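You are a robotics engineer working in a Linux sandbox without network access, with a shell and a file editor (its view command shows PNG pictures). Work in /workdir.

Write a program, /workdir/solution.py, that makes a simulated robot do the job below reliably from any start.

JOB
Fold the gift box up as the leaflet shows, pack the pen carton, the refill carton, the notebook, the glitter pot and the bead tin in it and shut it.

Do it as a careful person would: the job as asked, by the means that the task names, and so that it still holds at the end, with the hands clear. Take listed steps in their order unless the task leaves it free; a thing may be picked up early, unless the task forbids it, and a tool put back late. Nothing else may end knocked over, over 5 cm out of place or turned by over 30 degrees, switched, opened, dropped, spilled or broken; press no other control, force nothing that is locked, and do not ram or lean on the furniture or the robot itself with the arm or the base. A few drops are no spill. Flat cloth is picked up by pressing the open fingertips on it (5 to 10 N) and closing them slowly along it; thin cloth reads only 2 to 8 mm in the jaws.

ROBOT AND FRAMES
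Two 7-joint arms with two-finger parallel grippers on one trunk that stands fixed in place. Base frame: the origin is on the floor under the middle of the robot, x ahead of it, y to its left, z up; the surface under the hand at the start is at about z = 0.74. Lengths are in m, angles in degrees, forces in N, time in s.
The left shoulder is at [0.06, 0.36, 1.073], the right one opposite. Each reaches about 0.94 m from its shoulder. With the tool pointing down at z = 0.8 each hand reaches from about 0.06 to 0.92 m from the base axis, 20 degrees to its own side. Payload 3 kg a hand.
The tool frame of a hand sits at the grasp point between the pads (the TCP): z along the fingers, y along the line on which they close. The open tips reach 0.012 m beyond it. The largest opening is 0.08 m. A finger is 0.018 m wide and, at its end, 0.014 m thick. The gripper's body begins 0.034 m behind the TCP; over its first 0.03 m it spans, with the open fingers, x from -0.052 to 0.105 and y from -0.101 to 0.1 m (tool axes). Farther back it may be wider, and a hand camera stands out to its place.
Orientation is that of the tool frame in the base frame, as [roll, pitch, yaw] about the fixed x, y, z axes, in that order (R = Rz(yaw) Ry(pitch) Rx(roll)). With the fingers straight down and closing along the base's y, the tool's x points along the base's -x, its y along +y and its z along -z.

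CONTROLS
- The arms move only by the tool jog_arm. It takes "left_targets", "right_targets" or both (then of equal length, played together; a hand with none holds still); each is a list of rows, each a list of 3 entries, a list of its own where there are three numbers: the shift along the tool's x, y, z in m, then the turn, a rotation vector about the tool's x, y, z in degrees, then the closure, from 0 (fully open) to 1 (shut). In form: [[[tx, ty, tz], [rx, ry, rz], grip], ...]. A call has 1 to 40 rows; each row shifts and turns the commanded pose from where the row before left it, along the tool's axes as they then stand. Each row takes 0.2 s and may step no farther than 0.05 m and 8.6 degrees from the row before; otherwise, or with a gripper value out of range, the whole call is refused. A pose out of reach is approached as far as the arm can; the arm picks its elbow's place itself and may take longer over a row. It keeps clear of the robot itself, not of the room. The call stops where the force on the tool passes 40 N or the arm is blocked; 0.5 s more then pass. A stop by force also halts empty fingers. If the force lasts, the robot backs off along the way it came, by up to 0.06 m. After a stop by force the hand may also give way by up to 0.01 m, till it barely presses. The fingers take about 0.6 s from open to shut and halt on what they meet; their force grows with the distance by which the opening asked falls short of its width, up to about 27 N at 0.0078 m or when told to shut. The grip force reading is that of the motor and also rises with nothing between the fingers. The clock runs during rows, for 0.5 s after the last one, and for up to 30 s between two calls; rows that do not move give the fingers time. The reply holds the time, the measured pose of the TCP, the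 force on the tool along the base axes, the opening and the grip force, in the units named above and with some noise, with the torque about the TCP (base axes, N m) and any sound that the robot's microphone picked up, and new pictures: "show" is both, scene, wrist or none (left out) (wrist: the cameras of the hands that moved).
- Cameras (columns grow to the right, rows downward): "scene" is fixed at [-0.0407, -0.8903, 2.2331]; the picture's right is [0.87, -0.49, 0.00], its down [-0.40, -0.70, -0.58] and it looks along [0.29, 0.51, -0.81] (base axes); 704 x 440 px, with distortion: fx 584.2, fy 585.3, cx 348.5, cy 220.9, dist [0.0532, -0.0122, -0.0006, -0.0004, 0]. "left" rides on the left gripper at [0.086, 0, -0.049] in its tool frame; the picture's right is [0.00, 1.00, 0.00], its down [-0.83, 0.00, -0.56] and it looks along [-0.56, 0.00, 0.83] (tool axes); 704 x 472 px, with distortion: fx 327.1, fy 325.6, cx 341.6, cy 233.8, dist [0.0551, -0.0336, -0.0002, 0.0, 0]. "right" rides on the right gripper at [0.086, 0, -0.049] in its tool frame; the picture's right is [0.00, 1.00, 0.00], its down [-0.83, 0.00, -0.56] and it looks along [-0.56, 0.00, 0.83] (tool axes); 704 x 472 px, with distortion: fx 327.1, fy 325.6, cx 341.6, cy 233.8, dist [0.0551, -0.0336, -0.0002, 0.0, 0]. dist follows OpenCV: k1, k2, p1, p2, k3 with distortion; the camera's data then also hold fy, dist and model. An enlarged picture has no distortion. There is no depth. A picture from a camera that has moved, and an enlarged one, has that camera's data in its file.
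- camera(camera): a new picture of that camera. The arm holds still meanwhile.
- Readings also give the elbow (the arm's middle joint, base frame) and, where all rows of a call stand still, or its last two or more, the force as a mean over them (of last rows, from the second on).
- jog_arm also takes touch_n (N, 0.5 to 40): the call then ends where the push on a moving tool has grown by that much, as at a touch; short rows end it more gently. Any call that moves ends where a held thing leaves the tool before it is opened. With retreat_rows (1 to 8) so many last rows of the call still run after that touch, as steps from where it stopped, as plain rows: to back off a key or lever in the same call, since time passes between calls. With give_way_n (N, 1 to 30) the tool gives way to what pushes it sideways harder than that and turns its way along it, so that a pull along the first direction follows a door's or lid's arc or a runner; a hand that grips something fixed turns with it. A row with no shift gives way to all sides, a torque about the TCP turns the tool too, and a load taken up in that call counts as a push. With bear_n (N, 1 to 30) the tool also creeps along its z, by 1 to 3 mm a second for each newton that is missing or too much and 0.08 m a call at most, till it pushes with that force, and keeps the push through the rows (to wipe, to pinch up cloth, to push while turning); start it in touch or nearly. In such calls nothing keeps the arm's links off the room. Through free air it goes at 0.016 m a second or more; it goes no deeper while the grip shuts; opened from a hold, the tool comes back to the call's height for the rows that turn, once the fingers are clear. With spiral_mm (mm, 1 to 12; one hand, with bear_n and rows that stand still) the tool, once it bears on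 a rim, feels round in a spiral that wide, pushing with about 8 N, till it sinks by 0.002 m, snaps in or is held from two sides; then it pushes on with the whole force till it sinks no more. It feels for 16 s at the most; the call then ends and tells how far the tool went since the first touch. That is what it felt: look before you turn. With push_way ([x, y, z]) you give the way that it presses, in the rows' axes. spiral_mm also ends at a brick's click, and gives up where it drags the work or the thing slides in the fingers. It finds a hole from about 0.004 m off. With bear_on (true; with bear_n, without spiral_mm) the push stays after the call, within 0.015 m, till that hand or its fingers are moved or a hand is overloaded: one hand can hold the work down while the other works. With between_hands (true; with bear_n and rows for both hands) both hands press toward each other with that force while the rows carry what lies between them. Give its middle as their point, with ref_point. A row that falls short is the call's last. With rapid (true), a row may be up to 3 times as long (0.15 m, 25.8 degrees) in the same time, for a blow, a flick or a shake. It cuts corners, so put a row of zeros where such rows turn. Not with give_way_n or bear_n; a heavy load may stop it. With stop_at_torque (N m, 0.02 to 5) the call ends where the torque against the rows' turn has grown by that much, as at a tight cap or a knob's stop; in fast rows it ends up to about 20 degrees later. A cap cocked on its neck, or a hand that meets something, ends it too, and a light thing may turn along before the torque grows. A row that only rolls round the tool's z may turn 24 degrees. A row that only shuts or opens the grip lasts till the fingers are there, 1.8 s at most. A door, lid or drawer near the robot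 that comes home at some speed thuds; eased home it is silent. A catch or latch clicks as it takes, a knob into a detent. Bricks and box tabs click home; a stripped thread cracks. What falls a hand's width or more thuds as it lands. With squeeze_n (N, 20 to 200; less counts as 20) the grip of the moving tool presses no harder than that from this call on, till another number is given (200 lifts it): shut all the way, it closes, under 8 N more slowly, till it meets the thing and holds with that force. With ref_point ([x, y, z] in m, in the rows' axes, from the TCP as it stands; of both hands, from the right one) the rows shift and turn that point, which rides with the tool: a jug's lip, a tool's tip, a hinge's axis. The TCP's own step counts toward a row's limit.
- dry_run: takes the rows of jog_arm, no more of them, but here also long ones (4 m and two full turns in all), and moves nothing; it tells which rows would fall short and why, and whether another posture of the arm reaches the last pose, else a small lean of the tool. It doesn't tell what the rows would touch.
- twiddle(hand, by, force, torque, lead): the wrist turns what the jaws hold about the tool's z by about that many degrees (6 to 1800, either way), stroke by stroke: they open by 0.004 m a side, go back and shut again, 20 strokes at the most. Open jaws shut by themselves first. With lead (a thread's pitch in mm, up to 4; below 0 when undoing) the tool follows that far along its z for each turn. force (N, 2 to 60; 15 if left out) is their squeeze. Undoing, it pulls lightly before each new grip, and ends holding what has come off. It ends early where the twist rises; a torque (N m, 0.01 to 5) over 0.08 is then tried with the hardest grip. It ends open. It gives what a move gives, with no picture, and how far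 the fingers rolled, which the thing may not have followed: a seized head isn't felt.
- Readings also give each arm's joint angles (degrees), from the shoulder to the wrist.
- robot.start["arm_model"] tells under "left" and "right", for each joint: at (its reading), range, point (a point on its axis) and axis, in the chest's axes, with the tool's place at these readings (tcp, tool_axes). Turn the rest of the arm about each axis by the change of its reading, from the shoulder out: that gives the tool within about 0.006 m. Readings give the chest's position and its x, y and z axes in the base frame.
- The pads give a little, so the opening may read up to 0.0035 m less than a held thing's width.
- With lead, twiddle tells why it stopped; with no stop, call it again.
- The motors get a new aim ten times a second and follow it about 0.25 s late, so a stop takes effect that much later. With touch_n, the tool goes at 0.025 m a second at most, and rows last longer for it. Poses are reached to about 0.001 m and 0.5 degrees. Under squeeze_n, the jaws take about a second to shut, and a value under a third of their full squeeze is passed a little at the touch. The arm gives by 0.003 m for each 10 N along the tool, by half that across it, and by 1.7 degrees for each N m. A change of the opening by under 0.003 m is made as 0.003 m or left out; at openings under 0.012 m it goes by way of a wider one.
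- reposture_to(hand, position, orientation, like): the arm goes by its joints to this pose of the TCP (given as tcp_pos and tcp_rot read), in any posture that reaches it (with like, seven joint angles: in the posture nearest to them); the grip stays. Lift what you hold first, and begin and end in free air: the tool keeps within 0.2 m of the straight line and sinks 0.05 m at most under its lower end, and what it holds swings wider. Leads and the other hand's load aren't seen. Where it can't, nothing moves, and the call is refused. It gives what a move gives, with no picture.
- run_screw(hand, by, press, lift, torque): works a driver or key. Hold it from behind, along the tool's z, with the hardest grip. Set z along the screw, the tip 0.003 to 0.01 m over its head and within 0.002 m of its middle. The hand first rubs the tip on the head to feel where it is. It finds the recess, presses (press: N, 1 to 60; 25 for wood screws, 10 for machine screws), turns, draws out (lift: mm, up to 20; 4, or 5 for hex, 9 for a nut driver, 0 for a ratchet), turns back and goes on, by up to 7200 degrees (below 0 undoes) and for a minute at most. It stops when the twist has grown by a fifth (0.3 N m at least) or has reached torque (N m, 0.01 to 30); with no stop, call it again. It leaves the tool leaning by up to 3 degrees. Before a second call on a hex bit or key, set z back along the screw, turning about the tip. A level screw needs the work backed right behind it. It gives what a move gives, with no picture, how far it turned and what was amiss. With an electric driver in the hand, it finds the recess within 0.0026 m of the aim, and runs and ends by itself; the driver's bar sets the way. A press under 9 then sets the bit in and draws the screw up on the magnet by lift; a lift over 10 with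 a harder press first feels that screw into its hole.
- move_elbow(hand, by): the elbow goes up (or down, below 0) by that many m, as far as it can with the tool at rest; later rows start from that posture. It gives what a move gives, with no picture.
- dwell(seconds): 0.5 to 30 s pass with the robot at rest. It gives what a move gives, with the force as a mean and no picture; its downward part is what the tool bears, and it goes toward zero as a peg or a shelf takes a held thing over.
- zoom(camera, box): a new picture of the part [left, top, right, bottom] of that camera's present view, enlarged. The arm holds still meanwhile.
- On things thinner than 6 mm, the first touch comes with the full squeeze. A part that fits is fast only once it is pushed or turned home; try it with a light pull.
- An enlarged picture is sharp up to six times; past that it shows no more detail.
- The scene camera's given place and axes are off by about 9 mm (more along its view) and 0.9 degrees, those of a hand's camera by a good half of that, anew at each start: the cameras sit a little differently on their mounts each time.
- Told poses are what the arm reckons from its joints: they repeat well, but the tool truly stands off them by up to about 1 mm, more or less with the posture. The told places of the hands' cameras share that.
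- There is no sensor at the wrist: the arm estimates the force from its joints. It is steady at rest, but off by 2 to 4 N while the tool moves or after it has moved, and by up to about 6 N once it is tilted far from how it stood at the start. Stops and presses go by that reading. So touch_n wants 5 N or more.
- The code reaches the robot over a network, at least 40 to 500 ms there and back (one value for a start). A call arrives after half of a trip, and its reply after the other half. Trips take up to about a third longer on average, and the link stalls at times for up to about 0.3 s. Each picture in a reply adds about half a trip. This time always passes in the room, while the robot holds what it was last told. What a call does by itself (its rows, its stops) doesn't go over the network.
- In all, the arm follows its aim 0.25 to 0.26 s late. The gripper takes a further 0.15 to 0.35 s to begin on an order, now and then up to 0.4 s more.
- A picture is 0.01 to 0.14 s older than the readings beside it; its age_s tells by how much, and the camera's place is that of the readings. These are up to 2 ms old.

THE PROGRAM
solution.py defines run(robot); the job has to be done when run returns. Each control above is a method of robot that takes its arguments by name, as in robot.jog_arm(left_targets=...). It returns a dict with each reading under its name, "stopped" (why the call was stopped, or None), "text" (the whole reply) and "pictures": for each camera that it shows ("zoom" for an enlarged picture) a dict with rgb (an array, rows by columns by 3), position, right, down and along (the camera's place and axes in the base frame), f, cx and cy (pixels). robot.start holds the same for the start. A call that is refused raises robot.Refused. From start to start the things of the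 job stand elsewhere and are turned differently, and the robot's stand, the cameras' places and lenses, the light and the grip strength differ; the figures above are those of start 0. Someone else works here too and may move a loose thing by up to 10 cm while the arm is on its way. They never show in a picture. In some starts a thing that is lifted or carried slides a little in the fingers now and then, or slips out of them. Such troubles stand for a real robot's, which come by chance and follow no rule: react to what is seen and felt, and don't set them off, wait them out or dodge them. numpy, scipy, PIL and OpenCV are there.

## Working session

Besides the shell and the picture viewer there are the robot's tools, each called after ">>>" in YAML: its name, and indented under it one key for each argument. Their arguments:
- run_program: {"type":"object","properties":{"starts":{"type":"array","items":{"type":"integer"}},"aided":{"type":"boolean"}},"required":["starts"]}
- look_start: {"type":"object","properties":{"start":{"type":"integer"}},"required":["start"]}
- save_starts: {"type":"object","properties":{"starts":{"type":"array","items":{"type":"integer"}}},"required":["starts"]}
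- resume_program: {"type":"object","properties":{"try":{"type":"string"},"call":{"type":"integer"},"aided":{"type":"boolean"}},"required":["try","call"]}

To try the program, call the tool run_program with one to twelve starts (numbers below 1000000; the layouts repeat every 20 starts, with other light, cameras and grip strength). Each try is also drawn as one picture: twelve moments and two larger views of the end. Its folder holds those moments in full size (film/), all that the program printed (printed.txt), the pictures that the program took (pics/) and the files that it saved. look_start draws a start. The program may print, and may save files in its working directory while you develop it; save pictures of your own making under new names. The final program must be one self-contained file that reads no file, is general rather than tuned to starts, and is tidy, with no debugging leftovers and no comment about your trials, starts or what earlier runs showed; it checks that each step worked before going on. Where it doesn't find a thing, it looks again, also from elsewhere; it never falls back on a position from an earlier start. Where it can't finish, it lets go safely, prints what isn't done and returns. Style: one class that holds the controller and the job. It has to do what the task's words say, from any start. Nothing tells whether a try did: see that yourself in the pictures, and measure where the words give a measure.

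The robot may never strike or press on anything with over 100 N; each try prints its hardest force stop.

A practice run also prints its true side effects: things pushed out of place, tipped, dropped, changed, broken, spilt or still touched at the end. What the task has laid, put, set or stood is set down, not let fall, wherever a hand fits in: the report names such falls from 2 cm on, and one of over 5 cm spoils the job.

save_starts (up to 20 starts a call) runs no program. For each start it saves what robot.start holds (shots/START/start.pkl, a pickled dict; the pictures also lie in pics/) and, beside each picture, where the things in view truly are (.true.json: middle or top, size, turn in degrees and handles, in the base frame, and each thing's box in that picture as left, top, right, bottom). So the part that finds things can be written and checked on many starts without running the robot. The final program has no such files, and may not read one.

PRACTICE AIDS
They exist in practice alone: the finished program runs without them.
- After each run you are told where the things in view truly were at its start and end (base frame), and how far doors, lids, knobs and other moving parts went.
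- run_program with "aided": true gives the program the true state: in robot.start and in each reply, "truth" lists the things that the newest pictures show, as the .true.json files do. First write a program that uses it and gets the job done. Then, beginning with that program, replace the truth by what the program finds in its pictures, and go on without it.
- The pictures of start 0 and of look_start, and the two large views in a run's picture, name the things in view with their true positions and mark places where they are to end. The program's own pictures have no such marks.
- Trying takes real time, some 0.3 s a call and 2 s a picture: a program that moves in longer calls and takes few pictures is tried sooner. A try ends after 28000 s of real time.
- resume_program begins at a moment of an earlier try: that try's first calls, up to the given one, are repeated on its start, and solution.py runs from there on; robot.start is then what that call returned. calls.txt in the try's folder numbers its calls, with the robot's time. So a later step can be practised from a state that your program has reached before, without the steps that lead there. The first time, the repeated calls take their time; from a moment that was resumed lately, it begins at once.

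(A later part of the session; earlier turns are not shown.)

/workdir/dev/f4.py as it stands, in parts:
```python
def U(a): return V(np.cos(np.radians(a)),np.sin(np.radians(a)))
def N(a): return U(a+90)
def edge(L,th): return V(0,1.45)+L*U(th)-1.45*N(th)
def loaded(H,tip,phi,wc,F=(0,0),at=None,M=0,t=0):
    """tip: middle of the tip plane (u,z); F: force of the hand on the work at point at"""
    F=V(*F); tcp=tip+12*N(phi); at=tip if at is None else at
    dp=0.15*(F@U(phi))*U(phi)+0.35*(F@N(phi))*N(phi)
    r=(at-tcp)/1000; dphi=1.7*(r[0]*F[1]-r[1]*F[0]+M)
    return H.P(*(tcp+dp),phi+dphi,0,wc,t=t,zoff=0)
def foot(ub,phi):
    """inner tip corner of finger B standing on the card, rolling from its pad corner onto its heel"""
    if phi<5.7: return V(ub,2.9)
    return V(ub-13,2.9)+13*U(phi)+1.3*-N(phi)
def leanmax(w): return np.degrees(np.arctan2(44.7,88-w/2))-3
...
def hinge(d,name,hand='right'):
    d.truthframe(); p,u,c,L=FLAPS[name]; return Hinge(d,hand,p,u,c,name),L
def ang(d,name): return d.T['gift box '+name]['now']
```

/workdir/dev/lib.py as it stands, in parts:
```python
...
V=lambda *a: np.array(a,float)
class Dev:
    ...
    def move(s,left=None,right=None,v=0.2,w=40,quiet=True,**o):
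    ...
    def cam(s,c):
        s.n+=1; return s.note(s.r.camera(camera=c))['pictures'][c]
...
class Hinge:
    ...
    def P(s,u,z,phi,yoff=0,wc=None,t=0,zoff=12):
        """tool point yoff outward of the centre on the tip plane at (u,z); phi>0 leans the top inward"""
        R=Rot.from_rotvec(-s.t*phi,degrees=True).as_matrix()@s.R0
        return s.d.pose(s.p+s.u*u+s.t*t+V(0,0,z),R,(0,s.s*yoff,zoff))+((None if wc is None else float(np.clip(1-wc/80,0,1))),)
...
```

>>> run_program:
  starts: [10]
  aided: true

```text
start 10: the program ran to its end; ended at 111 s after 76 calls; force stops 0; side effects: none; picture: runs/023_start10/film.png
truly, at the start (base frame, m): gift box middle [0.576, -0.201, 0.741], turned 178.0 degrees; pen carton middle [0.607, 0.142, 0.768], turned -171.0 degrees; gift box inside top [0.576, -0.203, 0.743], turned 178.0 degrees; refill carton middle [0.606, 0.2, 0.766], turned -168.0 degrees; notebook middle [0.625, 0.298, 0.766], turned -165.0 degrees; glitter pot middle [0.539, 0.256, 0.767], turned -169.0 degrees; bead tin middle [0.524, 0.329, 0.767], turned -169.0 degrees; gift box left side middle [0.692, -0.205, 0.741], turned to 0.0 degrees (shut 90.0, open 0.0); gift box left front ear middle [0.696, -0.083, 0.741], turned to -0.0 degrees (shut 90.0, open 0.0); gift box front wall middle [0.581, -0.08, 0.741], turned to -0.0 degrees (shut 90.0, open 0.0); gift box wall top middle [0.582, -0.053, 0.741], turned to -0.0 degrees (shut 90.0, open 0.0); gift box inner wall middle [0.582, -0.026, 0.741], turned to 0.0 degrees (shut 90.0, open 0.0); gift box leaflet middle [0.902, -0.201, 0.873], turned -90.0 degrees; gift box left back ear middle [0.688, -0.325, 0.741], turned to 0.0 degrees (shut 90.0, open 0.0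); gift box back wall middle [0.572, -0.322, 0.741], turned to -0.0 degrees (shut 90.0, open 0.0); order board middle [0.587, 0.245, 0.749], turned -169.0 degrees
truly, at the end (base frame, m): gift box middle [0.579, -0.201, 0.742], turned 178.0 degrees; pen carton middle [0.607, 0.142, 0.768], turned -171.0 degrees; gift box inside top [0.579, -0.203, 0.743], turned 178.0 degrees; refill carton middle [0.606, 0.2, 0.766], turned -168.0 degrees; notebook middle [0.625, 0.298, 0.766], turned -165.0 degrees; glitter pot middle [0.539, 0.256, 0.767], turned -169.0 degrees; bead tin middle [0.524, 0.329, 0.767], turned -169.0 degrees; gift box right lid wing middle [0.467, -0.437, 0.742], turned to 0.9 degrees (shut 90.0, open 0.0); gift box lid middle [0.573, -0.437, 0.741], turned to 0.0 degrees (shut 90.0, open 0.0); gift box right back ear middle [0.461, -0.318, 0.742], turned to 0.0 degrees (shut 90.0, open 0.0); gift box lid flap middle [0.57, -0.548, 0.742], turned to 0.1 degrees (shut 90.0, open 0.0); gift box back wall middle [0.576, -0.322, 0.742], turned to -0.0 degrees (shut 90.0, open 0.0); gift box left lid wing middle [0.678, -0.443, 0.742], turned to 0.0 degrees (shut 90.0, open 0.0); gift box left back ear middle [0.691, -0.324, 0.742], turned to 0.1 degrees (shut 90.0, open 0.0); gift box right side middle [0.464, -0.198, 0.742], turned to 0.1 degrees (shut 90.0, open 0.0); order board middle [0.587, 0.245, 0.749], turned -169.0 degrees
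truly, parts that move: gift box left side turns from 90 (shut) to 0 (open) degrees: 0 at the start, 0 to 9.7 on the way, 0 at the end; gift box left front ear turns from 90 (shut) to 0 (open) degrees: -0 at the start, -0 to -0 on the way, 0 at the end; gift box front wall turns from 90 (shut) to 0 (open) degrees: -0 at the start, -0 to -0 on the way, 0 at the end; gift box wall top turns from 90 (shut) to 0 (open) degrees: -0 at the start, -0 to -0 on the way, 0 at the end; gift box inner wall turns from 90 (shut) to 0 (open) degrees: 0 at the start, 0 to 0 on the way, 0 at the end; gift box left back ear turns from 90 (shut) to 0 (open) degrees: 0 at the start, 0 to 0.1 on the way, 0.1 at the end; gift box back wall turns from 90 (shut) to 0 (open) degrees: -0 at the start, -0.1 to -0 on the way, -0 at the end; gift box right side turns from 90 (shut) to 0 (open) degrees: 0 at the start, 0 to 14.9 on the way, 0.1 at the end
 phi 6 wc 75.8 w 78.6 n 66 A [35.9 10.5] B [-42.5   3.2] w 78.7 f 7.4 F [ 5.5 14.3] ang 14.1 box [2. 0. 2.] 0.0 0
20 phi 7 wc 75.8 w 78.1 n 67 A [35.2 12.2] B [-42.7   3.5] w 78.3 f 6.4 F [ 5.7 13.7] ang 16.2 box [2. 0. 2.] 0.0 0
23 phi 9 wc 72.7 w 77.6 n 68 A [30.1 14.9] B [-41.    3.9] w 72.0 f 0.0 F [-0.1 12.3] ang 0.8 box [1. 0. 2.] 0.0 0
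27 phi 10 wc 72.7 w 77.0 n 69 A [29.7 17.2] B [-41.4   4.3] w 72.2 f 0.0 F [-0.4 12. ] ang 0.8 box [1. 0. 2.] 0.0 0
30 phi 12 wc 72.7 w 76.3 n 70 A [28.7 19.1] B [-41.3   4.6] w 71.5 f 0.0 F [ 1.6 13.1] ang 0.8 box [1. 0. 2.] 0.0 0
34 phi 14 wc 72.7 w 75.5 n 71 A [27.9 21.5] B [-41.3   4.9] w 71.2 f 0.1 F [ 2.8 13.6] ang 0.8 box [1. 0. 2.] 0.0 0
36 phi 14 wc 72.7 w 75.1 n 72 A [27.7 22.4] B [-41.4   4.9] w 71.2 f 0.1 F [ 2.7 14.7] ang 0.8 box [1. 0. 2.] 0.0 0
back n 73 A [32.3 15. ] B [-39.3   4.7] w 72.4 f 0.1 F [-2.1  4.6] ang 0.8 box [0. 0. 2.] 0.0 0
up n 75 A [53.5 71.8] B [-26.5  71.6] w 80.0 f 0.0 F [-0.  -0.4] ang 0.9 box [1. 0. 2.] 0.0 0
```

```bash
cd /workdir; grep . runs/023_start10/printed.txt | sed 's/ box.*//'
```

```text
right side
met n 5 A [45.8  1.2] B [-34.1   4. ] w 80.0 f 0.1 F [0.4 0.1] ang -0.0
squeeze n 7 A [45.5  0.7] B [-33.7   3.1] w 79.2 f 9.2 F [ 3.6 15.1] ang 0.0
ease n 8 A [45.3  1. ] B [-33.7   3. ] w 79.0 f 9.4 F [ 4.5 14.3] ang 0.3
ease n 9 A [45.3  1.6] B [-33.7   3. ] w 79.0 f 9.4 F [ 3.1 12.5] ang 1.1
ease n 10 A [45.2  2.4] B [-33.8   3. ] w 79.0 f 9.8 F [ 4.3 14.5] ang 2.1
5 phi 1 wc 75.8 w 78.9 n 11 A [44.7  4.1] B [-34.2   3.1] w 78.9 f 9.2 F [ 3.7 14.4] ang 4.1
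8 phi 3 wc 75.8 w 78.8 n 12 A [44.7  6.3] B [-34.    3.3] w 78.8 f 8.7 F [ 4.3 13.5] ang 6.6
10 phi 4 wc 75.8 w 78.6 n 13 A [44.1  8.3] B [-34.2   3.2] w 78.5 f 8.1 F [ 3.5 11.4] ang 9.1
13 phi 6 wc 75.8 w 78.4 n 14 A [43.5 10.8] B [-34.5   3.5] w 78.3 f 7.2 F [ 4.  13.7] ang 12.0
16 phi 8 wc 75.8 w 78.0 n 15 A [43.  13.3] B [-34.4   3.7] w 78.0 f 7.2 F [ 2.  12.4] ang 14.9
20 phi 9 wc 72.7 w 77.6 n 16 A [38.6 15.4] B [-33.6   4.2] w 73.1 f 0.3 F [-2.2 11.6] ang 0.0
22 phi 11 wc 72.7 w 77.2 n 17 A [37.7 17.6] B [-33.5   4.2] w 72.5 f 0.1 F [-0.5 12.5] ang 0.0
26 phi 12 wc 72.7 w 76.7 n 18 A [37.6 20.3] B [-33.6   5. ] w 72.8 f 0.0 F [-1.7 11.5] ang 0.0
28 phi 14 wc 72.7 w 76.1 n 19 A [36.8 22.1] B [-33.6   5.1] w 72.4 f 0.1 F [-0.2 12.6] ang 0.0
32 phi 15 wc 72.7 w 75.5 n 20 A [35.9 24.6] B [-33.8   5.4] w 72.3 f 0.1 F [-0.1 12.7] ang 0.0
34 phi 17 wc 72.7 w 74.8 n 21 A [35.4 26.6] B [-34.   6.] w 72.3 f 0.0 F [ 0.3 12.2] ang 0.0
36 phi 18 wc 72.7 w 74.4 n 22 A [35.1 27.6] B [-34.    6.1] w 72.3 f 0.1 F [ 0.7 11.7] ang 0.0
back n 23 A [40.4 17.9] B [-31.7   5.2] w 73.2 f 0.2 F [-2.6  3.1] ang 0.0
up n 25 A [61.1 72.5] B [-18.9  72.7] w 80.0 f 0.0 F [ 0.4 -0.6] ang 0.1
left side
met n 31 A [46.4  0.9] B [-33.6   4.1] w 80.0 f 0.0 F [1.4 0.3] ang -0.0
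squeeze n 33 A [47.7  1. ] B [-31.4   3. ] w 79.2 f 6.7 F [ 1.9 10.8] ang 0.2
ease n 34 A [47.8  1.8] B [-31.4   3. ] w 79.2 f 7.8 F [ 2.5 10.9] ang 1.2
ease n 35 A [47.6  2.5] B [-31.4   3.1] w 79.0 f 7.3 F [ 1.9 11.6] ang 2.0
ease n 36 A [47.7  3.1] B [-31.3   3.1] w 79.0 f 7.2 F [ 0.8 12. ] ang 2.7
5 phi 1 wc 75.8 w 78.9 n 37 A [47.   4.4] B [-32.   3.] w 79.0 f 6.8 F [ 0.9 11.9] ang 4.5
8 phi 3 wc 75.8 w 78.8 n 38 A [46.7  6.8] B [-32.1   3.4] w 78.9 f 6.8 F [-0.1 10.9] ang 6.9
10 phi 4 wc 75.8 w 78.6 n 39 A [46.5  9. ] B [-32.    3.4] w 78.7 f 6.1 F [ 1.7 10.5] ang 9.7
13 phi 6 wc 75.8 w 78.4 n 40 A [44.8 12.4] B [-31.1   3.6] w 76.4 f 0.6 F [-3.6 15.2] ang 0.0
16 phi 8 wc 75.8 w 78.0 n 41 A [44.1 14.6] B [-31.1   3.9] w 76.0 f 0.0 F [-0.7 12.6] ang 0.0
20 phi 9 wc 72.7 w 77.6 n 42 A [41.9 16.3] B [-30.4   4.2] w 73.3 f 1.0 F [-4.  13.1] ang 0.0
22 phi 11 wc 72.7 w 77.2 n 43 A [41.3 18.8] B [-30.5   4.5] w 73.2 f 0.4 F [-3.2 13.3] ang 0.0
26 phi 12 wc 72.7 w 76.7 n 44 A [41.  21.2] B [-30.7   5. ] w 73.5 f 1.2 F [-4.7 14.1] ang 0.0
28 phi 14 wc 72.7 w 76.1 n 45 A [40.2 23. ] B [-30.4   5.1] w 72.8 f 0.0 F [-1.8 12.6] ang 0.0
32 phi 15 wc 72.7 w 75.5 n 46 A [39.4 25.5] B [-30.4   5.8] w 72.5 f 0.0 F [-0.8 13.5] ang 0.0
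34 phi 17 wc 72.7 w 74.8 n 47 A [38.5 28. ] B [-30.6   6.2] w 72.5 f 0.1 F [-1.5 12.7] ang 0.0
36 phi 18 wc 72.7 w 74.4 n 48 A [38.4 28.3] B [-30.7   6.2] w 72.5 f 0.1 F [-1.8 12.6] ang 0.0
back n 49 A [41.4 18.3] B [-30.3   5.3] w 72.9 f 0.0 F [-0.1  5.9] ang 0.0
up n 51 A [61.1 71.7] B [-18.9  71.9] w 80.0 f 0.0 F [0.6 0.1] ang 0.0
right lid wing
met n 57 A [39.1  0.8] B [-40.9   3.6] w 80.0 f 0.1 F [4.3 3.1] ang -0.0
squeeze n 59 A [37.8  0.9] B [-41.8   3.1] w 79.6 f 9.4 F [ 3.4 14.1] ang 0.1
ease n 60 A [37.7  0.9] B [-41.9   3.1] w 79.6 f 9.6 F [ 5.  13.8] ang 0.1
ease n 61 A [37.6  1.5] B [-41.8   3.1] w 79.4 f 9.7 F [ 4.5 14.3] ang 1.0
ease n 62 A [37.4  1.8] B [-42.   3.] w 79.4 f 9.8 F [ 4.2 14.3] ang 1.7
6 phi 1 wc 75.8 w 79.3 n 63 A [37.   3.9] B [-42.3   3.1] w 79.3 f 9.5 F [ 5.2 14.1] ang 4.5
9 phi 3 wc 75.8 w 79.1 n 64 A [36.5  5.8] B [-42.4   3. ] w 79.0 f 8.4 F [ 6.1 15. ] ang 7.4
12 phi 4 wc 75.8 w 78.9 n 65 A [36.5  7.9] B [-42.3   3.2] w 78.9 f 8.3 F [ 5.6 15.3] ang 10.2
16 phi 6 wc 75.8 w 78.6 n 66 A [35.9 10.5] B [-42.5   3.2] w 78.7 f 7.4 F [ 5.5 14.3] ang 14.1
20 phi 7 wc 75.8 w 78.1 n 67 A [35.2 12.2] B [-42.7   3.5] w 78.3 f 6.4 F [ 5.7 13.7] ang 16.2
23 phi 9 wc 72.7 w 77.6 n 68 A [30.1 14.9] B [-41.    3.9] w 72.0 f 0.0 F [-0.1 12.3] ang 0.8
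27 phi 10 wc 72.7 w 77.0 n 69 A [29.7 17.2] B [-41.4   4.3] w 72.2 f 0.0 F [-0.4 12. ] ang 0.8
30 phi 12 wc 72.7 w 76.3 n 70 A [28.7 19.1] B [-41.3   4.6] w 71.5 f 0.0 F [ 1.6 13.1] ang 0.8
34 phi 14 wc 72.7 w 75.5 n 71 A [27.9 21.5] B [-41.3   4.9] w 71.2 f 0.1 F [ 2.8 13.6] ang 0.8
36 phi 14 wc 72.7 w 75.1 n 72 A [27.7 22.4] B [-41.4   4.9] w 71.2 f 0.1 F [ 2.7 14.7] ang 0.8
back n 73 A [32.3 15. ] B [-39.3   4.7] w 72.4 f 0.1 F [-2.1  4.6] ang 0.8
up n 75 A [53.5 71.8] B [-26.5  71.6] w 80.0 f 0.0 F [-0.  -0.4] ang 0.9
```

```bash
cd /workdir; cat > dev/f5.py <<'EOF'
def first(H,L,ub=-5,short=6,press=22,thmax=32,step=1.5,Hh=3,dbg=0):
    d=H.d; mv=lambda way,**o:d.move(**{H.h:way},**o)
    def st(ub,phi,w,wc,V_,up=0,Hh=0,M=0):
        B=foot(ub,phi)+V(0,up); return loaded(H,B+w/2*U(phi),phi,wc,(-Hh,-V_),B-(13*U(phi) if phi>5.7 else 0),M)
    w=wc=L-ub; ph0=-np.degrees(2.5/w)
    mv([st(ub+6,ph0,w,wc,0,50),st(ub+6,ph0,w,wc,0,5)])
    w=d.last[H.h+'_width']*1000; ub=L-w
    mv([st(ub+6,ph0-0.3,w,wc,0,0.8),st(ub-1.5,ph0-0.3,w,wc,0,0.8)],v=0.015)
    if dbg: H.st('met')
    H.p=H.p-H.u*1.5
    mv([st(ub,ph0,w,wc,press)],v=0.02)
    wc=w-short
    mv([st(ub,ph0,w-0.8,wc,press,Hh=Hh/2)]*3)
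    H.st('squeeze')
    h=(edge(L,0)-foot(ub,ph0))@N(ph0); way=[]; th=0; phi=ph0; k=0
    while th<thmax and phi<leanmax(w):
        phi+=min(step,0.3*1.5**k); k+=1
        th,w=stick(L,ub,h,phi,th)
        way.append(st(ub,phi,w-0.8,wc,press,Hh=Hh,M=0.1))
    mv(way,v=0.2,w=40); H.st(f'end {th:.0f}')
    mv([st(ub,phi,w,wc,3)],v=0.05)
    w2=w+20
    mv([st(ub,phi,w,w2,0,1),st(ub,phi,(w+w2)/2,w2,0,2),st(ub,phi,w2,w2,0,3),st(ub+3,phi,w2,w2,0,10),st(ub+14,0,w2,w2,0,60)],v=0.1)
def stick(L,ub,h,phi,lo):
    B=foot(ub,phi)
    for th in np.arange(lo,phi+90,0.1):
        if (edge(L,th)-B)@N(phi)>=h: break
    return th,(edge(L,th)-B)@U(phi)
EOF
cat dev/f4.py dev/f5.py - <<'EOF' | sh dev/mk.sh
def run(robot):
    d=Dev(robot)
    for name in ('right side','left side','right lid wing','left lid wing','lid flap'):
        H,L=hinge(d,name)
        d.move(right=[H.P(0,170,0)]); d.cam('right')
        H,L=hinge(d,name)
        first(H,L)
        d.move(right=[H.P(0,170,0)]); print(name,ang(d,name))
    print('\n'*1500)
EOF
```

```text
(no output)
```

>>> run_program:
  starts: [10]
  aided: true

```text
start 10: the program ran to its end; ended at 117 s after 50 calls; force stops 2, the hardest at 40 N; side effects: none; picture: runs/024_start10/film.png
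truly, at the start (base frame, m): gift box middle [0.576, -0.201, 0.741], turned 178.0 degrees; pen carton middle [0.607, 0.142, 0.768], turned -171.0 degrees; gift box inside top [0.576, -0.203, 0.743], turned 178.0 degrees; refill carton middle [0.606, 0.2, 0.766], turned -168.0 degrees; notebook middle [0.625, 0.298, 0.766], turned -165.0 degrees; glitter pot middle [0.539, 0.256, 0.767], turned -169.0 degrees; bead tin middle [0.524, 0.329, 0.767], turned -169.0 degrees; gift box left side middle [0.692, -0.205, 0.741], turned to 0.0 degrees (shut 90.0, open 0.0); gift box left front ear middle [0.696, -0.083, 0.741], turned to -0.0 degrees (shut 90.0, open 0.0); gift box front wall middle [0.581, -0.08, 0.741], turned to -0.0 degrees (shut 90.0, open 0.0); gift box wall top middle [0.582, -0.053, 0.741], turned to -0.0 degrees (shut 90.0, open 0.0); gift box inner wall middle [0.582, -0.026, 0.741], turned to 0.0 degrees (shut 90.0, open 0.0); gift box leaflet middle [0.902, -0.201, 0.873], turned -90.0 degrees; gift box left back ear middle [0.688, -0.325, 0.741], turned to 0.0 degrees (shut 90.0, open 0.0); gift box back wall middle [0.572, -0.322, 0.741], turned to -0.0 degrees (shut 90.0, open 0.0); order board middle [0.587, 0.245, 0.749], turned -169.0 degrees
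truly, at the end (base frame, m): gift box middle [0.579, -0.194, 0.742], turned 179.0 degrees; pen carton middle [0.607, 0.142, 0.768], turned -171.0 degrees; gift box inside top [0.579, -0.196, 0.743], turned 179.0 degrees; refill carton middle [0.606, 0.2, 0.766], turned -168.0 degrees; notebook middle [0.625, 0.298, 0.766], turned -165.0 degrees; glitter pot middle [0.539, 0.256, 0.767], turned -169.0 degrees; bead tin middle [0.524, 0.329, 0.767], turned -169.0 degrees; gift box lid flap middle [0.57, -0.541, 0.746], turned to 12.1 degrees (shut 90.0, open 0.0); gift box lid middle [0.573, -0.43, 0.741], turned to 0.2 degrees (shut 90.0, open 0.0); gift box left lid wing middle [0.679, -0.436, 0.744], turned to 6.9 degrees (shut 90.0, open 0.0); gift box right lid wing middle [0.467, -0.431, 0.742], turned to 0.6 degrees (shut 90.0, open 0.0); gift box back wall middle [0.576, -0.315, 0.742], turned to -0.2 degrees (shut 90.0, open 0.0); gift box right back ear middle [0.461, -0.311, 0.746], turned to 0.0 degrees (shut 90.0, open 0.0); gift box left back ear middle [0.692, -0.317, 0.742], turned to 0.2 degrees (shut 90.0, open 0.0); order board middle [0.587, 0.245, 0.749], turned -169.0 degrees; gift box right side middle [0.464, -0.191, 0.746], turned to 10.6 degrees (shut 90.0, open 0.0)
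truly, parts that move: gift box left side turns from 90 (shut) to 0 (open) degrees: 0 at the start, 0 to 0.1 on the way, 0.1 at the end; gift box left front ear turns from 90 (shut) to 0 (open) degrees: -0 at the start, -0 to 0.1 on the way, 0.1 at the end; gift box front wall turns from 90 (shut) to 0 (open) degrees: -0 at the start, -0 to 0.1 on the way, 0 at the end; gift box wall top turns from 90 (shut) to 0 (open) degrees: -0 at the start, -0 to -0 on the way, -0 at the end; gift box inner wall turns from 90 (shut) to 0 (open) degrees: 0 at the start, 0 to 0 on the way, -0 at the end; gift box left back ear turns from 90 (shut) to 0 (open) degrees: 0 at the start, 0 to 0.2 on the way, 0.2 at the end; gift box back wall turns from 90 (shut) to 0 (open) degrees: -0 at the start, -0.2 to 0.1 on the way, -0.2 at the end; gift box right side turns from 90 (shut) to 0 (open) degrees: 0 at the start, 0 to 31.7 on the way, 10.6 at the end
] B [-3.   3.3] w 50.4 f 0.1 F [0.1 3.3] ang 0.0 box [-6. -0.  1.] 0.0 0
end 34 n 17 A [38.3 26.6] B [-3.3  7.6] w 45.8 f 0.1 F [-3.1 16.4] ang 0.1 box [-5. -0.  1.] 0.0 0
left side 0.1
  call 26 stopped: stopped in row 1 (right hand): the force on the tool passed its limit at 40 N (the readings are from after the stop); the commanded pose is now the measured one
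squeeze n 26 A [35.5  1.6] B [-2.5  3.4] w 38.0 f 0.4 F [-1.5  1.5] ang 0.4 box [3. 0. 2.] 1.0 0
end 33 n 27 A [29.1 20.4] B [-4.9  6.6] w 36.7 f 0.0 F [-0.5 18.4] ang 0.6 box [3. 0. 2.] 1.0 0
right lid wing 0.6
squeeze n 36 A [40.5  1. ] B [-2.6  2.9] w 43.2 f 12.1 F [ 0.4 18.1] ang 0.1 box [0. 0. 2.] 0.0 0
end 33 n 37 A [32.2 20.7] B [-2.4  6.6] w 37.4 f 0.0 F [-2.7 17. ] ang 6.9 box [0. 0. 2.] 0.0 0
left lid wing 6.9
squeeze n 46 A [41.   0.9] B [-2.7  2.7] w 43.8 f 11.7 F [ 3.2 21.2] ang 0.3 box [1. 0. 2.] 0.0 0
end 33 n 47 A [35.  21.9] B [-3.4  6.6] w 41.3 f 5.6 F [ 1.6 20.1] ang 32.1 box [1. 0. 2.] 0.0 0
lid flap 12.1
```

```bash
cd /workdir; grep . runs/024_start10/printed.txt | sed 's/ box.*//'
```

```text
squeeze n 6 A [47.   0.8] B [-4.4  2.8] w 51.5 f 14.8 F [ 5.  21.3] ang 0.1
end 34 n 7 A [38.8 26. ] B [-5.9  6.9] w 48.6 f 7.7 F [ 3.5 21.5] ang 31.7
right side 10.6
  call 16 stopped: stopped in row 1 (right hand): the force on the tool passed its limit at 40 N (the readings are from after the stop); the commanded pose is now the measured one
squeeze n 16 A [47.4  1.1] B [-3.   3.3] w 50.4 f 0.1 F [0.1 3.3] ang 0.0
end 34 n 17 A [38.3 26.6] B [-3.3  7.6] w 45.8 f 0.1 F [-3.1 16.4] ang 0.1
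left side 0.1
  call 26 stopped: stopped in row 1 (right hand): the force on the tool passed its limit at 40 N (the readings are from after the stop); the commanded pose is now the measured one
squeeze n 26 A [35.5  1.6] B [-2.5  3.4] w 38.0 f 0.4 F [-1.5  1.5] ang 0.4
end 33 n 27 A [29.1 20.4] B [-4.9  6.6] w 36.7 f 0.0 F [-0.5 18.4] ang 0.6
right lid wing 0.6
squeeze n 36 A [40.5  1. ] B [-2.6  2.9] w 43.2 f 12.1 F [ 0.4 18.1] ang 0.1
end 33 n 37 A [32.2 20.7] B [-2.4  6.6] w 37.4 f 0.0 F [-2.7 17. ] ang 6.9
left lid wing 6.9
squeeze n 46 A [41.   0.9] B [-2.7  2.7] w 43.8 f 11.7 F [ 3.2 21.2] ang 0.3
end 33 n 47 A [35.  21.9] B [-3.4  6.6] w 41.3 f 5.6 F [ 1.6 20.1] ang 32.1
lid flap 12.1
```

```bash
cd /workdir; python - <<'EOF'
s=open('dev/f5.py').read()
s=s.replace("""    wc=w-short
    mv([st(ub,ph0,w-0.8,wc,press,Hh=Hh/2)]*3)
    H.st('squeeze')
""","""    log=[]
    def note(): log.append(f"w{d.last[H.h+'_width']*1000-w0:.1f} f{d.last[H.h+'_finger_force']:.0f} F{(d.B.T@V(*d.last[H.h+'_wrist_force']))@H.u:.0f},{d.last[H.h+'_wrist_force'][2]:.0f}")
    w0=w
    for k in (1,2):
        wc-=3.1
        mv([st(ub,ph0,w-0.4*k,wc,press,Hh=Hh*k/2)]*3); note()
""").replace("H.st(f'end {th:.0f}')","note(); print(' | '.join(log),'peak',ang(d,H.name),end=' ')").replace("press=22","press=20").replace("Hh=3,","Hh=4,")
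open('dev/f5.py','w').write(s)
EOF
cat dev/f4.py dev/f5.py - <<'EOF' | sh dev/mk.sh
def run(robot):
    d=Dev(robot)
    for name in ('right side','left side','right lid wing','left lid wing','lid flap'):
        H,L=hinge(d,name)
        d.move(right=[H.P(0,170,0)]); d.cam('right')
        H,L=hinge(d,name)
        first(H,L)
        d.move(right=[H.P(0,170,0)]); print(name,ang(d,name))
    print('\n'*1500)
EOF
```

```text
(no output)
```

>>> run_program:
  starts: [10,15,8]
  aided: true

```text
start 10: the program ran to its end; ended at 129 s after 55 calls; force stops 0; side effects: none; picture: runs/025_start10/film.png
truly, at the start (base frame, m): gift box middle [0.576, -0.201, 0.741], turned 178.0 degrees; pen carton middle [0.607, 0.142, 0.768], turned -171.0 degrees; gift box inside top [0.576, -0.203, 0.743], turned 178.0 degrees; refill carton middle [0.606, 0.2, 0.766], turned -168.0 degrees; notebook middle [0.625, 0.298, 0.766], turned -165.0 degrees; glitter pot middle [0.539, 0.256, 0.767], turned -169.0 degrees; bead tin middle [0.524, 0.329, 0.767], turned -169.0 degrees; gift box left side middle [0.692, -0.205, 0.741], turned to 0.0 degrees (shut 90.0, open 0.0); gift box left front ear middle [0.696, -0.083, 0.741], turned to -0.0 degrees (shut 90.0, open 0.0); gift box front wall middle [0.581, -0.08, 0.741], turned to -0.0 degrees (shut 90.0, open 0.0); gift box wall top middle [0.582, -0.053, 0.741], turned to -0.0 degrees (shut 90.0, open 0.0); gift box inner wall middle [0.582, -0.026, 0.741], turned to 0.0 degrees (shut 90.0, open 0.0); gift box leaflet middle [0.902, -0.201, 0.873], turned -90.0 degrees; gift box left back ear middle [0.688, -0.325, 0.741], turned to 0.0 degrees (shut 90.0, open 0.0); gift box back wall middle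 [0.572, -0.322, 0.741], turned to -0.0 degrees (shut 90.0, open 0.0); order board middle [0.587, 0.245, 0.749], turned -169.0 degrees
truly, at the end (base frame, m): gift box middle [0.58, -0.195, 0.742], turned 178.0 degrees; pen carton middle [0.607, 0.142, 0.768], turned -171.0 degrees; gift box inside top [0.58, -0.197, 0.743], turned 178.0 degrees; refill carton middle [0.606, 0.2, 0.766], turned -168.0 degrees; notebook middle [0.625, 0.298, 0.766], turned -165.0 degrees; glitter pot middle [0.539, 0.256, 0.767], turned -169.0 degrees; bead tin middle [0.524, 0.329, 0.767], turned -169.0 degrees; gift box lid flap middle [0.57, -0.542, 0.745], turned to 10.1 degrees (shut 90.0, open 0.0); gift box lid middle [0.573, -0.431, 0.741], turned to 0.1 degrees (shut 90.0, open 0.0); gift box right lid wing middle [0.467, -0.431, 0.745], turned to 10.2 degrees (shut 90.0, open 0.0); gift box left lid wing middle [0.678, -0.437, 0.744], turned to 7.1 degrees (shut 90.0, open 0.0); gift box back wall middle [0.576, -0.316, 0.742], turned to -0.2 degrees (shut 90.0, open 0.0); gift box right back ear middle [0.461, -0.312, 0.745], turned to 0.0 degrees (shut 90.0, open 0.0); gift box left back ear middle [0.692, -0.318, 0.742], turned to 0.3 degrees (shut 90.0, open 0.0); order board middle [0.587, 0.245, 0.749], turned -169.0 degrees; gift box right side middle [0.464, -0.191, 0.745], turned to 9.0 degrees (shut 90.0, open 0.0)
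truly, parts that move: gift box left side turns from 90 (shut) to 0 (open) degrees: 0 at the start, 0 to 0.2 on the way, 0.2 at the end; gift box left front ear turns from 90 (shut) to 0 (open) degrees: -0 at the start, -0 to 0.1 on the way, 0.1 at the end; gift box front wall turns from 90 (shut) to 0 (open) degrees: -0 at the start, -0 to 0.1 on the way, 0.1 at the end; gift box wall top turns from 90 (shut) to 0 (open) degrees: -0 at the start, -0 to -0 on the way, -0 at the end; gift box inner wall turns from 90 (shut) to 0 (open) degrees: 0 at the start, 0 to 0 on the way, -0 at the end; gift box left back ear turns from 90 (shut) to 0 (open) degrees: 0 at the start, 0 to 0.3 on the way, 0.3 at the end; gift box back wall turns from 90 (shut) to 0 (open) degrees: -0 at the start, -0.2 to 0.1 on the way, -0.2 at the end; gift box right side turns from 90 (shut) to 0 (open) degrees: 0 at the start, 0 to 9 on the way, 9 at the end
w-0.3 f7 F4,19 | w-0.5 f12 F7,19 | w-6.5 f0 F-3,15 peak 9.0 right side 9.0
w-1.2 f5 F-2,16 | w-2.6 f8 F1,14 | w-6.3 f0 F-3,14 peak 0.1 left side 0.1
w0.2 f7 F7,22 | w-0.6 f14 F9,23 | w-3.0 f8 F2,19 peak 30.9 right lid wing 10.2
w-0.3 f7 F-1,16 | w-1.4 f11 F2,15 | w-6.6 f0 F-4,14 peak 7.1 left lid wing 7.1
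w-1.5 f3 F-1,20 | w-1.8 f10 F0,19 | w-4.0 f4 F3,17 peak 30.8 lid flap 10.1

start 15: the program ran to its end; ended at 106 s after 55 calls; force stops 1, the hardest at 40 N; side effects: none; picture: runs/025_start15/film.png
truly, at the start (base frame, m): gift box middle [0.41, -0.128, 0.741], turned -168.0 degrees; pen carton middle [0.436, 0.179, 0.768], turned 97.0 degrees; gift box inside top [0.41, -0.13, 0.743], turned -168.0 degrees; refill carton middle [0.494, 0.178, 0.766], turned 99.0 degrees; notebook middle [0.591, 0.154, 0.766], turned 103.0 degrees; glitter pot middle [0.552, 0.243, 0.767], turned 99.0 degrees; bead tin middle [0.627, 0.254, 0.767], turned 99.0 degrees; order board middle [0.54, 0.195, 0.749], turned 99.0 degrees; gift box left side middle [0.523, -0.104, 0.741], turned to 0.0 degrees (shut 90.0, open 0.0); gift box left front ear middle [0.498, 0.016, 0.741], turned to -0.0 degrees (shut 90.0, open 0.0); gift box front wall middle [0.386, -0.01, 0.741], turned to -0.0 degrees (shut 90.0, open 0.0); gift box leaflet middle [0.697, -0.218, 0.873], turned -85.0 degrees; gift box wall top middle [0.38, 0.017, 0.741], turned to -0.0 degrees (shut 90.0, open 0.0); gift box left back ear middle [0.548, -0.222, 0.741], turned to 0.0 degrees (shut 90.0, open 0.0); gift box inner wall middle [0.375, 0.044, 0.741], turned to 0.0 degrees (shut 90.0, open 0.0); gift box back wall middle [0.435, -0.246, 0.741], turned to -0.0 degrees (shut 90.0, open 0.0)
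truly, at the end (base frame, m): gift box middle [0.409, -0.124, 0.742], turned -168.0 degrees; pen carton middle [0.436, 0.182, 0.768], turned 96.0 degrees; gift box inside top [0.409, -0.126, 0.743], turned -168.0 degrees; refill carton middle [0.493, 0.18, 0.766], turned 99.0 degrees; notebook middle [0.591, 0.156, 0.766], turned 102.0 degrees; glitter pot middle [0.553, 0.244, 0.767], turned 98.0 degrees; bead tin middle [0.627, 0.255, 0.767], turned 98.0 degrees; gift box lid flap middle [0.483, -0.463, 0.745], turned to 9.9 degrees (shut 90.0, open 0.0); gift box lid middle [0.459, -0.355, 0.741], turned to 0.0 degrees (shut 90.0, open 0.0); gift box right lid wing middle [0.357, -0.381, 0.744], turned to 7.6 degrees (shut 90.0, open 0.0); gift box left lid wing middle [0.563, -0.336, 0.742], turned to 1.0 degrees (shut 90.0, open 0.0); gift box back wall middle [0.435, -0.242, 0.742], turned to -0.0 degrees (shut 90.0, open 0.0); gift box right back ear middle [0.322, -0.266, 0.746], turned to 0.0 degrees (shut 90.0, open 0.0); gift box left back ear middle [0.547, -0.217, 0.743], turned to 0.1 degrees (shut 90.0, open 0.0); order board middle [0.539, 0.197, 0.749], turned 98.0 degrees; gift box leaflet middle [0.733, -0.215, 0.873], turned -84.0 degrees
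truly, parts that move: gift box left side turns from 90 (shut) to 0 (open) degrees: 0 at the start, 0 to 3.6 on the way, 3.6 at the end; gift box left front ear turns from 90 (shut) to 0 (open) degrees: -0 at the start, -0 to 0.2 on the way, 0.2 at the end; gift box front wall turns from 90 (shut) to 0 (open) degrees: -0 at the start, -0 to 0.3 on the way, 0.2 at the end; gift box wall top turns from 90 (shut) to 0 (open) degrees: -0 at the start, -0 to -0 on the way, -0 at the end; gift box left back ear turns from 90 (shut) to 0 (open) degrees: 0 at the start, 0 to 0.1 on the way, 0.1 at the end; gift box inner wall turns from 90 (shut) to 0 (open) degrees: 0 at the start, 0 to 0 on the way, -0 at the end; gift box back wall turns from 90 (shut) to 0 (open) degrees: -0 at the start, -0.1 to 0.1 on the way, -0 at the end; gift box right side turns from 90 (shut) to 0 (open) degrees: 0 at the start, 0 to 31.4 on the way, 9.8 at the end
w-0.8 f8 F5,20 | w-1.1 f14 F7,20 | w-3.5 f6 F3,17 peak 31.4 right side 9.8
w-1.4 f6 F-3,17 | w-3.0 f11 F-0,16 | w-7.6 f0 F0,14 peak 3.5 left side 3.5
w-0.6 f8 F0,24 | w-2.2 f12 F4,23 | w-7.3 f0 F-0,16 peak 7.6 right lid wing 7.6
  call 36 stopped: stopped in row 6 (right hand): the force on the tool passed its limit at 40 N (the readings are from after the stop); the commanded pose is now the measured one
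w-1.1 f6 F-1,15 | w-2.7 f8 F3,14 | w-6.5 f0 F-1,14 peak 0.9 left lid wing 0.9
w-0.8 f8 F-4,19 | w-3.0 f11 F3,18 | w-5.2 f5 F1,12 peak 31.8 lid flap 9.9

start 8: the program ran to its end; ended at 111 s after 55 calls; force stops 1, the hardest at 40 N; side effects: none; picture: runs/025_start8/film.png
truly, at the start (base frame, m): gift box middle [0.529, -0.111, 0.741], turned 164.0 degrees; pen carton middle [0.477, 0.421, 0.768], turned -24.0 degrees; gift box inside top [0.529, -0.113, 0.743], turned 164.0 degrees; refill carton middle [0.446, 0.372, 0.766], turned -22.0 degrees; notebook middle [0.376, 0.3, 0.766], turned -18.0 degrees; glitter pot middle [0.472, 0.288, 0.767], turned -22.0 degrees; bead tin middle [0.443, 0.219, 0.767], turned -22.0 degrees; order board middle [0.437, 0.324, 0.749], turned -22.0 degrees; gift box front wall middle [0.563, 0.005, 0.741], turned to -0.0 degrees (shut 90.0, open 0.0); gift box wall top middle [0.571, 0.031, 0.741], turned to -0.0 degrees (shut 90.0, open 0.0); gift box inner wall middle [0.579, 0.057, 0.741], turned to 0.0 degrees (shut 90.0, open 0.0); gift box left front ear middle [0.675, -0.026, 0.741], turned to -0.0 degrees (shut 90.0, open 0.0); gift box right front ear middle [0.453, 0.039, 0.741], turned to -0.0 degrees (shut 90.0, open 0.0); gift box leaflet middle [0.829, -0.057, 0.873], turned -102.0 degrees; gift box left side middle [0.64, -0.144, 0.741], turned to 0.0 degrees (shut 90.0, open 0.0); gift box right side middle [0.418, -0.078, 0.741], turned to 0.0 degrees (shut 90.0, open 0.0)
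truly, at the end (base frame, m): gift box middle [0.534, -0.108, 0.742], turned 163.0 degrees; pen carton middle [0.477, 0.421, 0.768], turned -24.0 degrees; refill carton middle [0.446, 0.372, 0.766], turned -22.0 degrees; notebook middle [0.376, 0.3, 0.766], turned -18.0 degrees; glitter pot middle [0.472, 0.288, 0.767], turned -22.0 degrees; bead tin middle [0.443, 0.219, 0.767], turned -22.0 degrees; gift box lid flap middle [0.434, -0.441, 0.744], turned to 6.9 degrees (shut 90.0, open 0.0); gift box lid middle [0.466, -0.335, 0.741], turned to 0.1 degrees (shut 90.0, open 0.0); gift box right lid wing middle [0.364, -0.308, 0.744], turned to 7.8 degrees (shut 90.0, open 0.0); gift box left lid wing middle [0.566, -0.368, 0.742], turned to 2.1 degrees (shut 90.0, open 0.0); order board middle [0.437, 0.324, 0.749], turned -22.0 degrees; gift box back wall middle [0.499, -0.224, 0.742], turned to -0.2 degrees (shut 90.0, open 0.0); gift box right back ear middle [0.389, -0.19, 0.742], turned to 0.2 degrees (shut 90.0, open 0.0); gift box left back ear middle [0.61, -0.257, 0.742], turned to 0.2 degrees (shut 90.0, open 0.0); gift box right side middle [0.423, -0.075, 0.742], turned to 0.3 degrees (shut 90.0, open 0.0); gift box left side middle [0.644, -0.142, 0.742], turned to 0.1 degrees (shut 90.0, open 0.0)
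truly, parts that move: gift box front wall turns from 90 (shut) to 0 (open) degrees: -0 at the start, -0 to 0.1 on the way, 0.1 at the end; gift box wall top turns from 90 (shut) to 0 (open) degrees: -0 at the start, -0 to -0 on the way, -0 at the end; gift box inner wall turns from 90 (shut) to 0 (open) degrees: 0 at the start, 0 to 0 on the way, -0 at the end; gift box left front ear turns from 90 (shut) to 0 (open) degrees: -0 at the start, -0 to 0.1 on the way, 0.1 at the end; gift box right front ear turns from 90 (shut) to 0 (open) degrees: -0 at the start, -0 to 0.2 on the way, 0.2 at the end; gift box left side turns from 90 (shut) to 0 (open) degrees: 0 at the start, 0 to 0.1 on the way, 0.1 at the end; gift box right side turns from 90 (shut) to 0 (open) degrees: 0 at the start, 0 to 0.3 on the way, 0.3 at the end; gift box right back ear turns from 90 (shut) to 0 (open) degrees: 0 at the start, 0 to 0.2 on the way, 0.2 at the end
w-0.2 f7 F6,19 | w-1.8 f8 F6,18 | w-6.8 f0 F1,15 peak 0.0 right side 0.2
  call 14 stopped: stopped in row 6 (right hand): the force on the tool passed its limit at 40 N (the readings are from after the stop); the commanded pose is now the measured one
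w-1.1 f3 F-2,13 | w-1.9 f8 F1,13 | w-6.4 f0 F-3,13 peak 0.0 left side 0.1
w0.0 f7 F9,28 | w-0.2 f13 F9,28 | w-8.1 f0 F2,21 peak 7.8 right lid wing 7.8
w-0.5 f6 F-1,20 | w-1.3 f10 F3,19 | w-7.7 f0 F-2,20 peak 2.0 left lid wing 2.0
w-0.6 f5 F4,26 | w-2.0 f11 F5,26 | w-7.8 f0 F-1,19 peak 6.9 lid flap 6.9
```

```bash
cd /workdir; for f in runs/02[5-7]_*/printed.txt; do echo $f; grep . $f | cut -c1-140; done
```

```text
runs/025_start10/printed.txt
w-0.3 f7 F4,19 | w-0.5 f12 F7,19 | w-6.5 f0 F-3,15 peak 9.0 right side 9.0
w-1.2 f5 F-2,16 | w-2.6 f8 F1,14 | w-6.3 f0 F-3,14 peak 0.1 left side 0.1
w0.2 f7 F7,22 | w-0.6 f14 F9,23 | w-3.0 f8 F2,19 peak 30.9 right lid wing 10.2
w-0.3 f7 F-1,16 | w-1.4 f11 F2,15 | w-6.6 f0 F-4,14 peak 7.1 left lid wing 7.1
w-1.5 f3 F-1,20 | w-1.8 f10 F0,19 | w-4.0 f4 F3,17 peak 30.8 lid flap 10.1
runs/025_start15/printed.txt
w-0.8 f8 F5,20 | w-1.1 f14 F7,20 | w-3.5 f6 F3,17 peak 31.4 right side 9.8
w-1.4 f6 F-3,17 | w-3.0 f11 F-0,16 | w-7.6 f0 F0,14 peak 3.5 left side 3.5
w-0.6 f8 F0,24 | w-2.2 f12 F4,23 | w-7.3 f0 F-0,16 peak 7.6 right lid wing 7.6
  call 36 stopped: stopped in row 6 (right hand): the force on the tool passed its limit at 40 N (the readings are from after the stop); the
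w-1.1 f6 F-1,15 | w-2.7 f8 F3,14 | w-6.5 f0 F-1,14 peak 0.9 left lid wing 0.9
w-0.8 f8 F-4,19 | w-3.0 f11 F3,18 | w-5.2 f5 F1,12 peak 31.8 lid flap 9.9
runs/025_start8/printed.txt
w-0.2 f7 F6,19 | w-1.8 f8 F6,18 | w-6.8 f0 F1,15 peak 0.0 right side 0.2
  call 14 stopped: stopped in row 6 (right hand): the force on the tool passed its limit at 40 N (the readings are from after the stop); the
w-1.1 f3 F-2,13 | w-1.9 f8 F1,13 | w-6.4 f0 F-3,13 peak 0.0 left side 0.1
w0.0 f7 F9,28 | w-0.2 f13 F9,28 | w-8.1 f0 F2,21 peak 7.8 right lid wing 7.8
w-0.5 f6 F-1,20 | w-1.3 f10 F3,19 | w-7.7 f0 F-2,20 peak 2.0 left lid wing 2.0
w-0.6 f5 F4,26 | w-2.0 f11 F5,26 | w-7.8 f0 F-1,19 peak 6.9 lid flap 6.9
```

```bash
cd /workdir; python - <<'EOF'
s=open('dev/f5.py').read()
s=s.replace("""    for k in (1,2):
        wc-=3.1
        mv([st(ub,ph0,w-0.4*k,wc,press,Hh=Hh*k/2)]*3); note()
""","""    mv([st(ub-2,ph0,w,wc,press,Hh=Hh)],v=0.004); note()
    H.p=H.p-H.u*2
    for k in (1,2):
        wc-=3.1
        mv([st(ub-0.3*k,ph0,w-0.4*k,wc,press,Hh=Hh)]*3); note()
    H.p=H.p-H.u*0.6
""").replace("way.append(st(ub,phi,w-0.8","way.append(st(ub-th/20,phi,w-0.8").replace("Hh=4,","Hh=6,")
s=s.replace("    mv([st(ub,phi,w,wc,3)],v=0.05)","    ub-=1.5; mv([st(ub,phi,w,wc,3)],v=0.05)")
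open('dev/f5.py','w').write(s)
EOF
cat dev/f4.py dev/f5.py - <<'EOF' | sh dev/mk.sh
def run(robot):
    d=Dev(robot)
    for name in ('right side','left side','right lid wing','left lid wing','lid flap'):
        H,L=hinge(d,name)
        d.move(right=[H.P(-30,170,0)]); d.cam('right')
        H,L=hinge(d,name)
        first(H,L)
        d.move(right=[H.P(-30,170,0)]); print(name,ang(d,name),d.L(d.T['gift box']['centre']).round())
EOF
```

```text
(no output)
```

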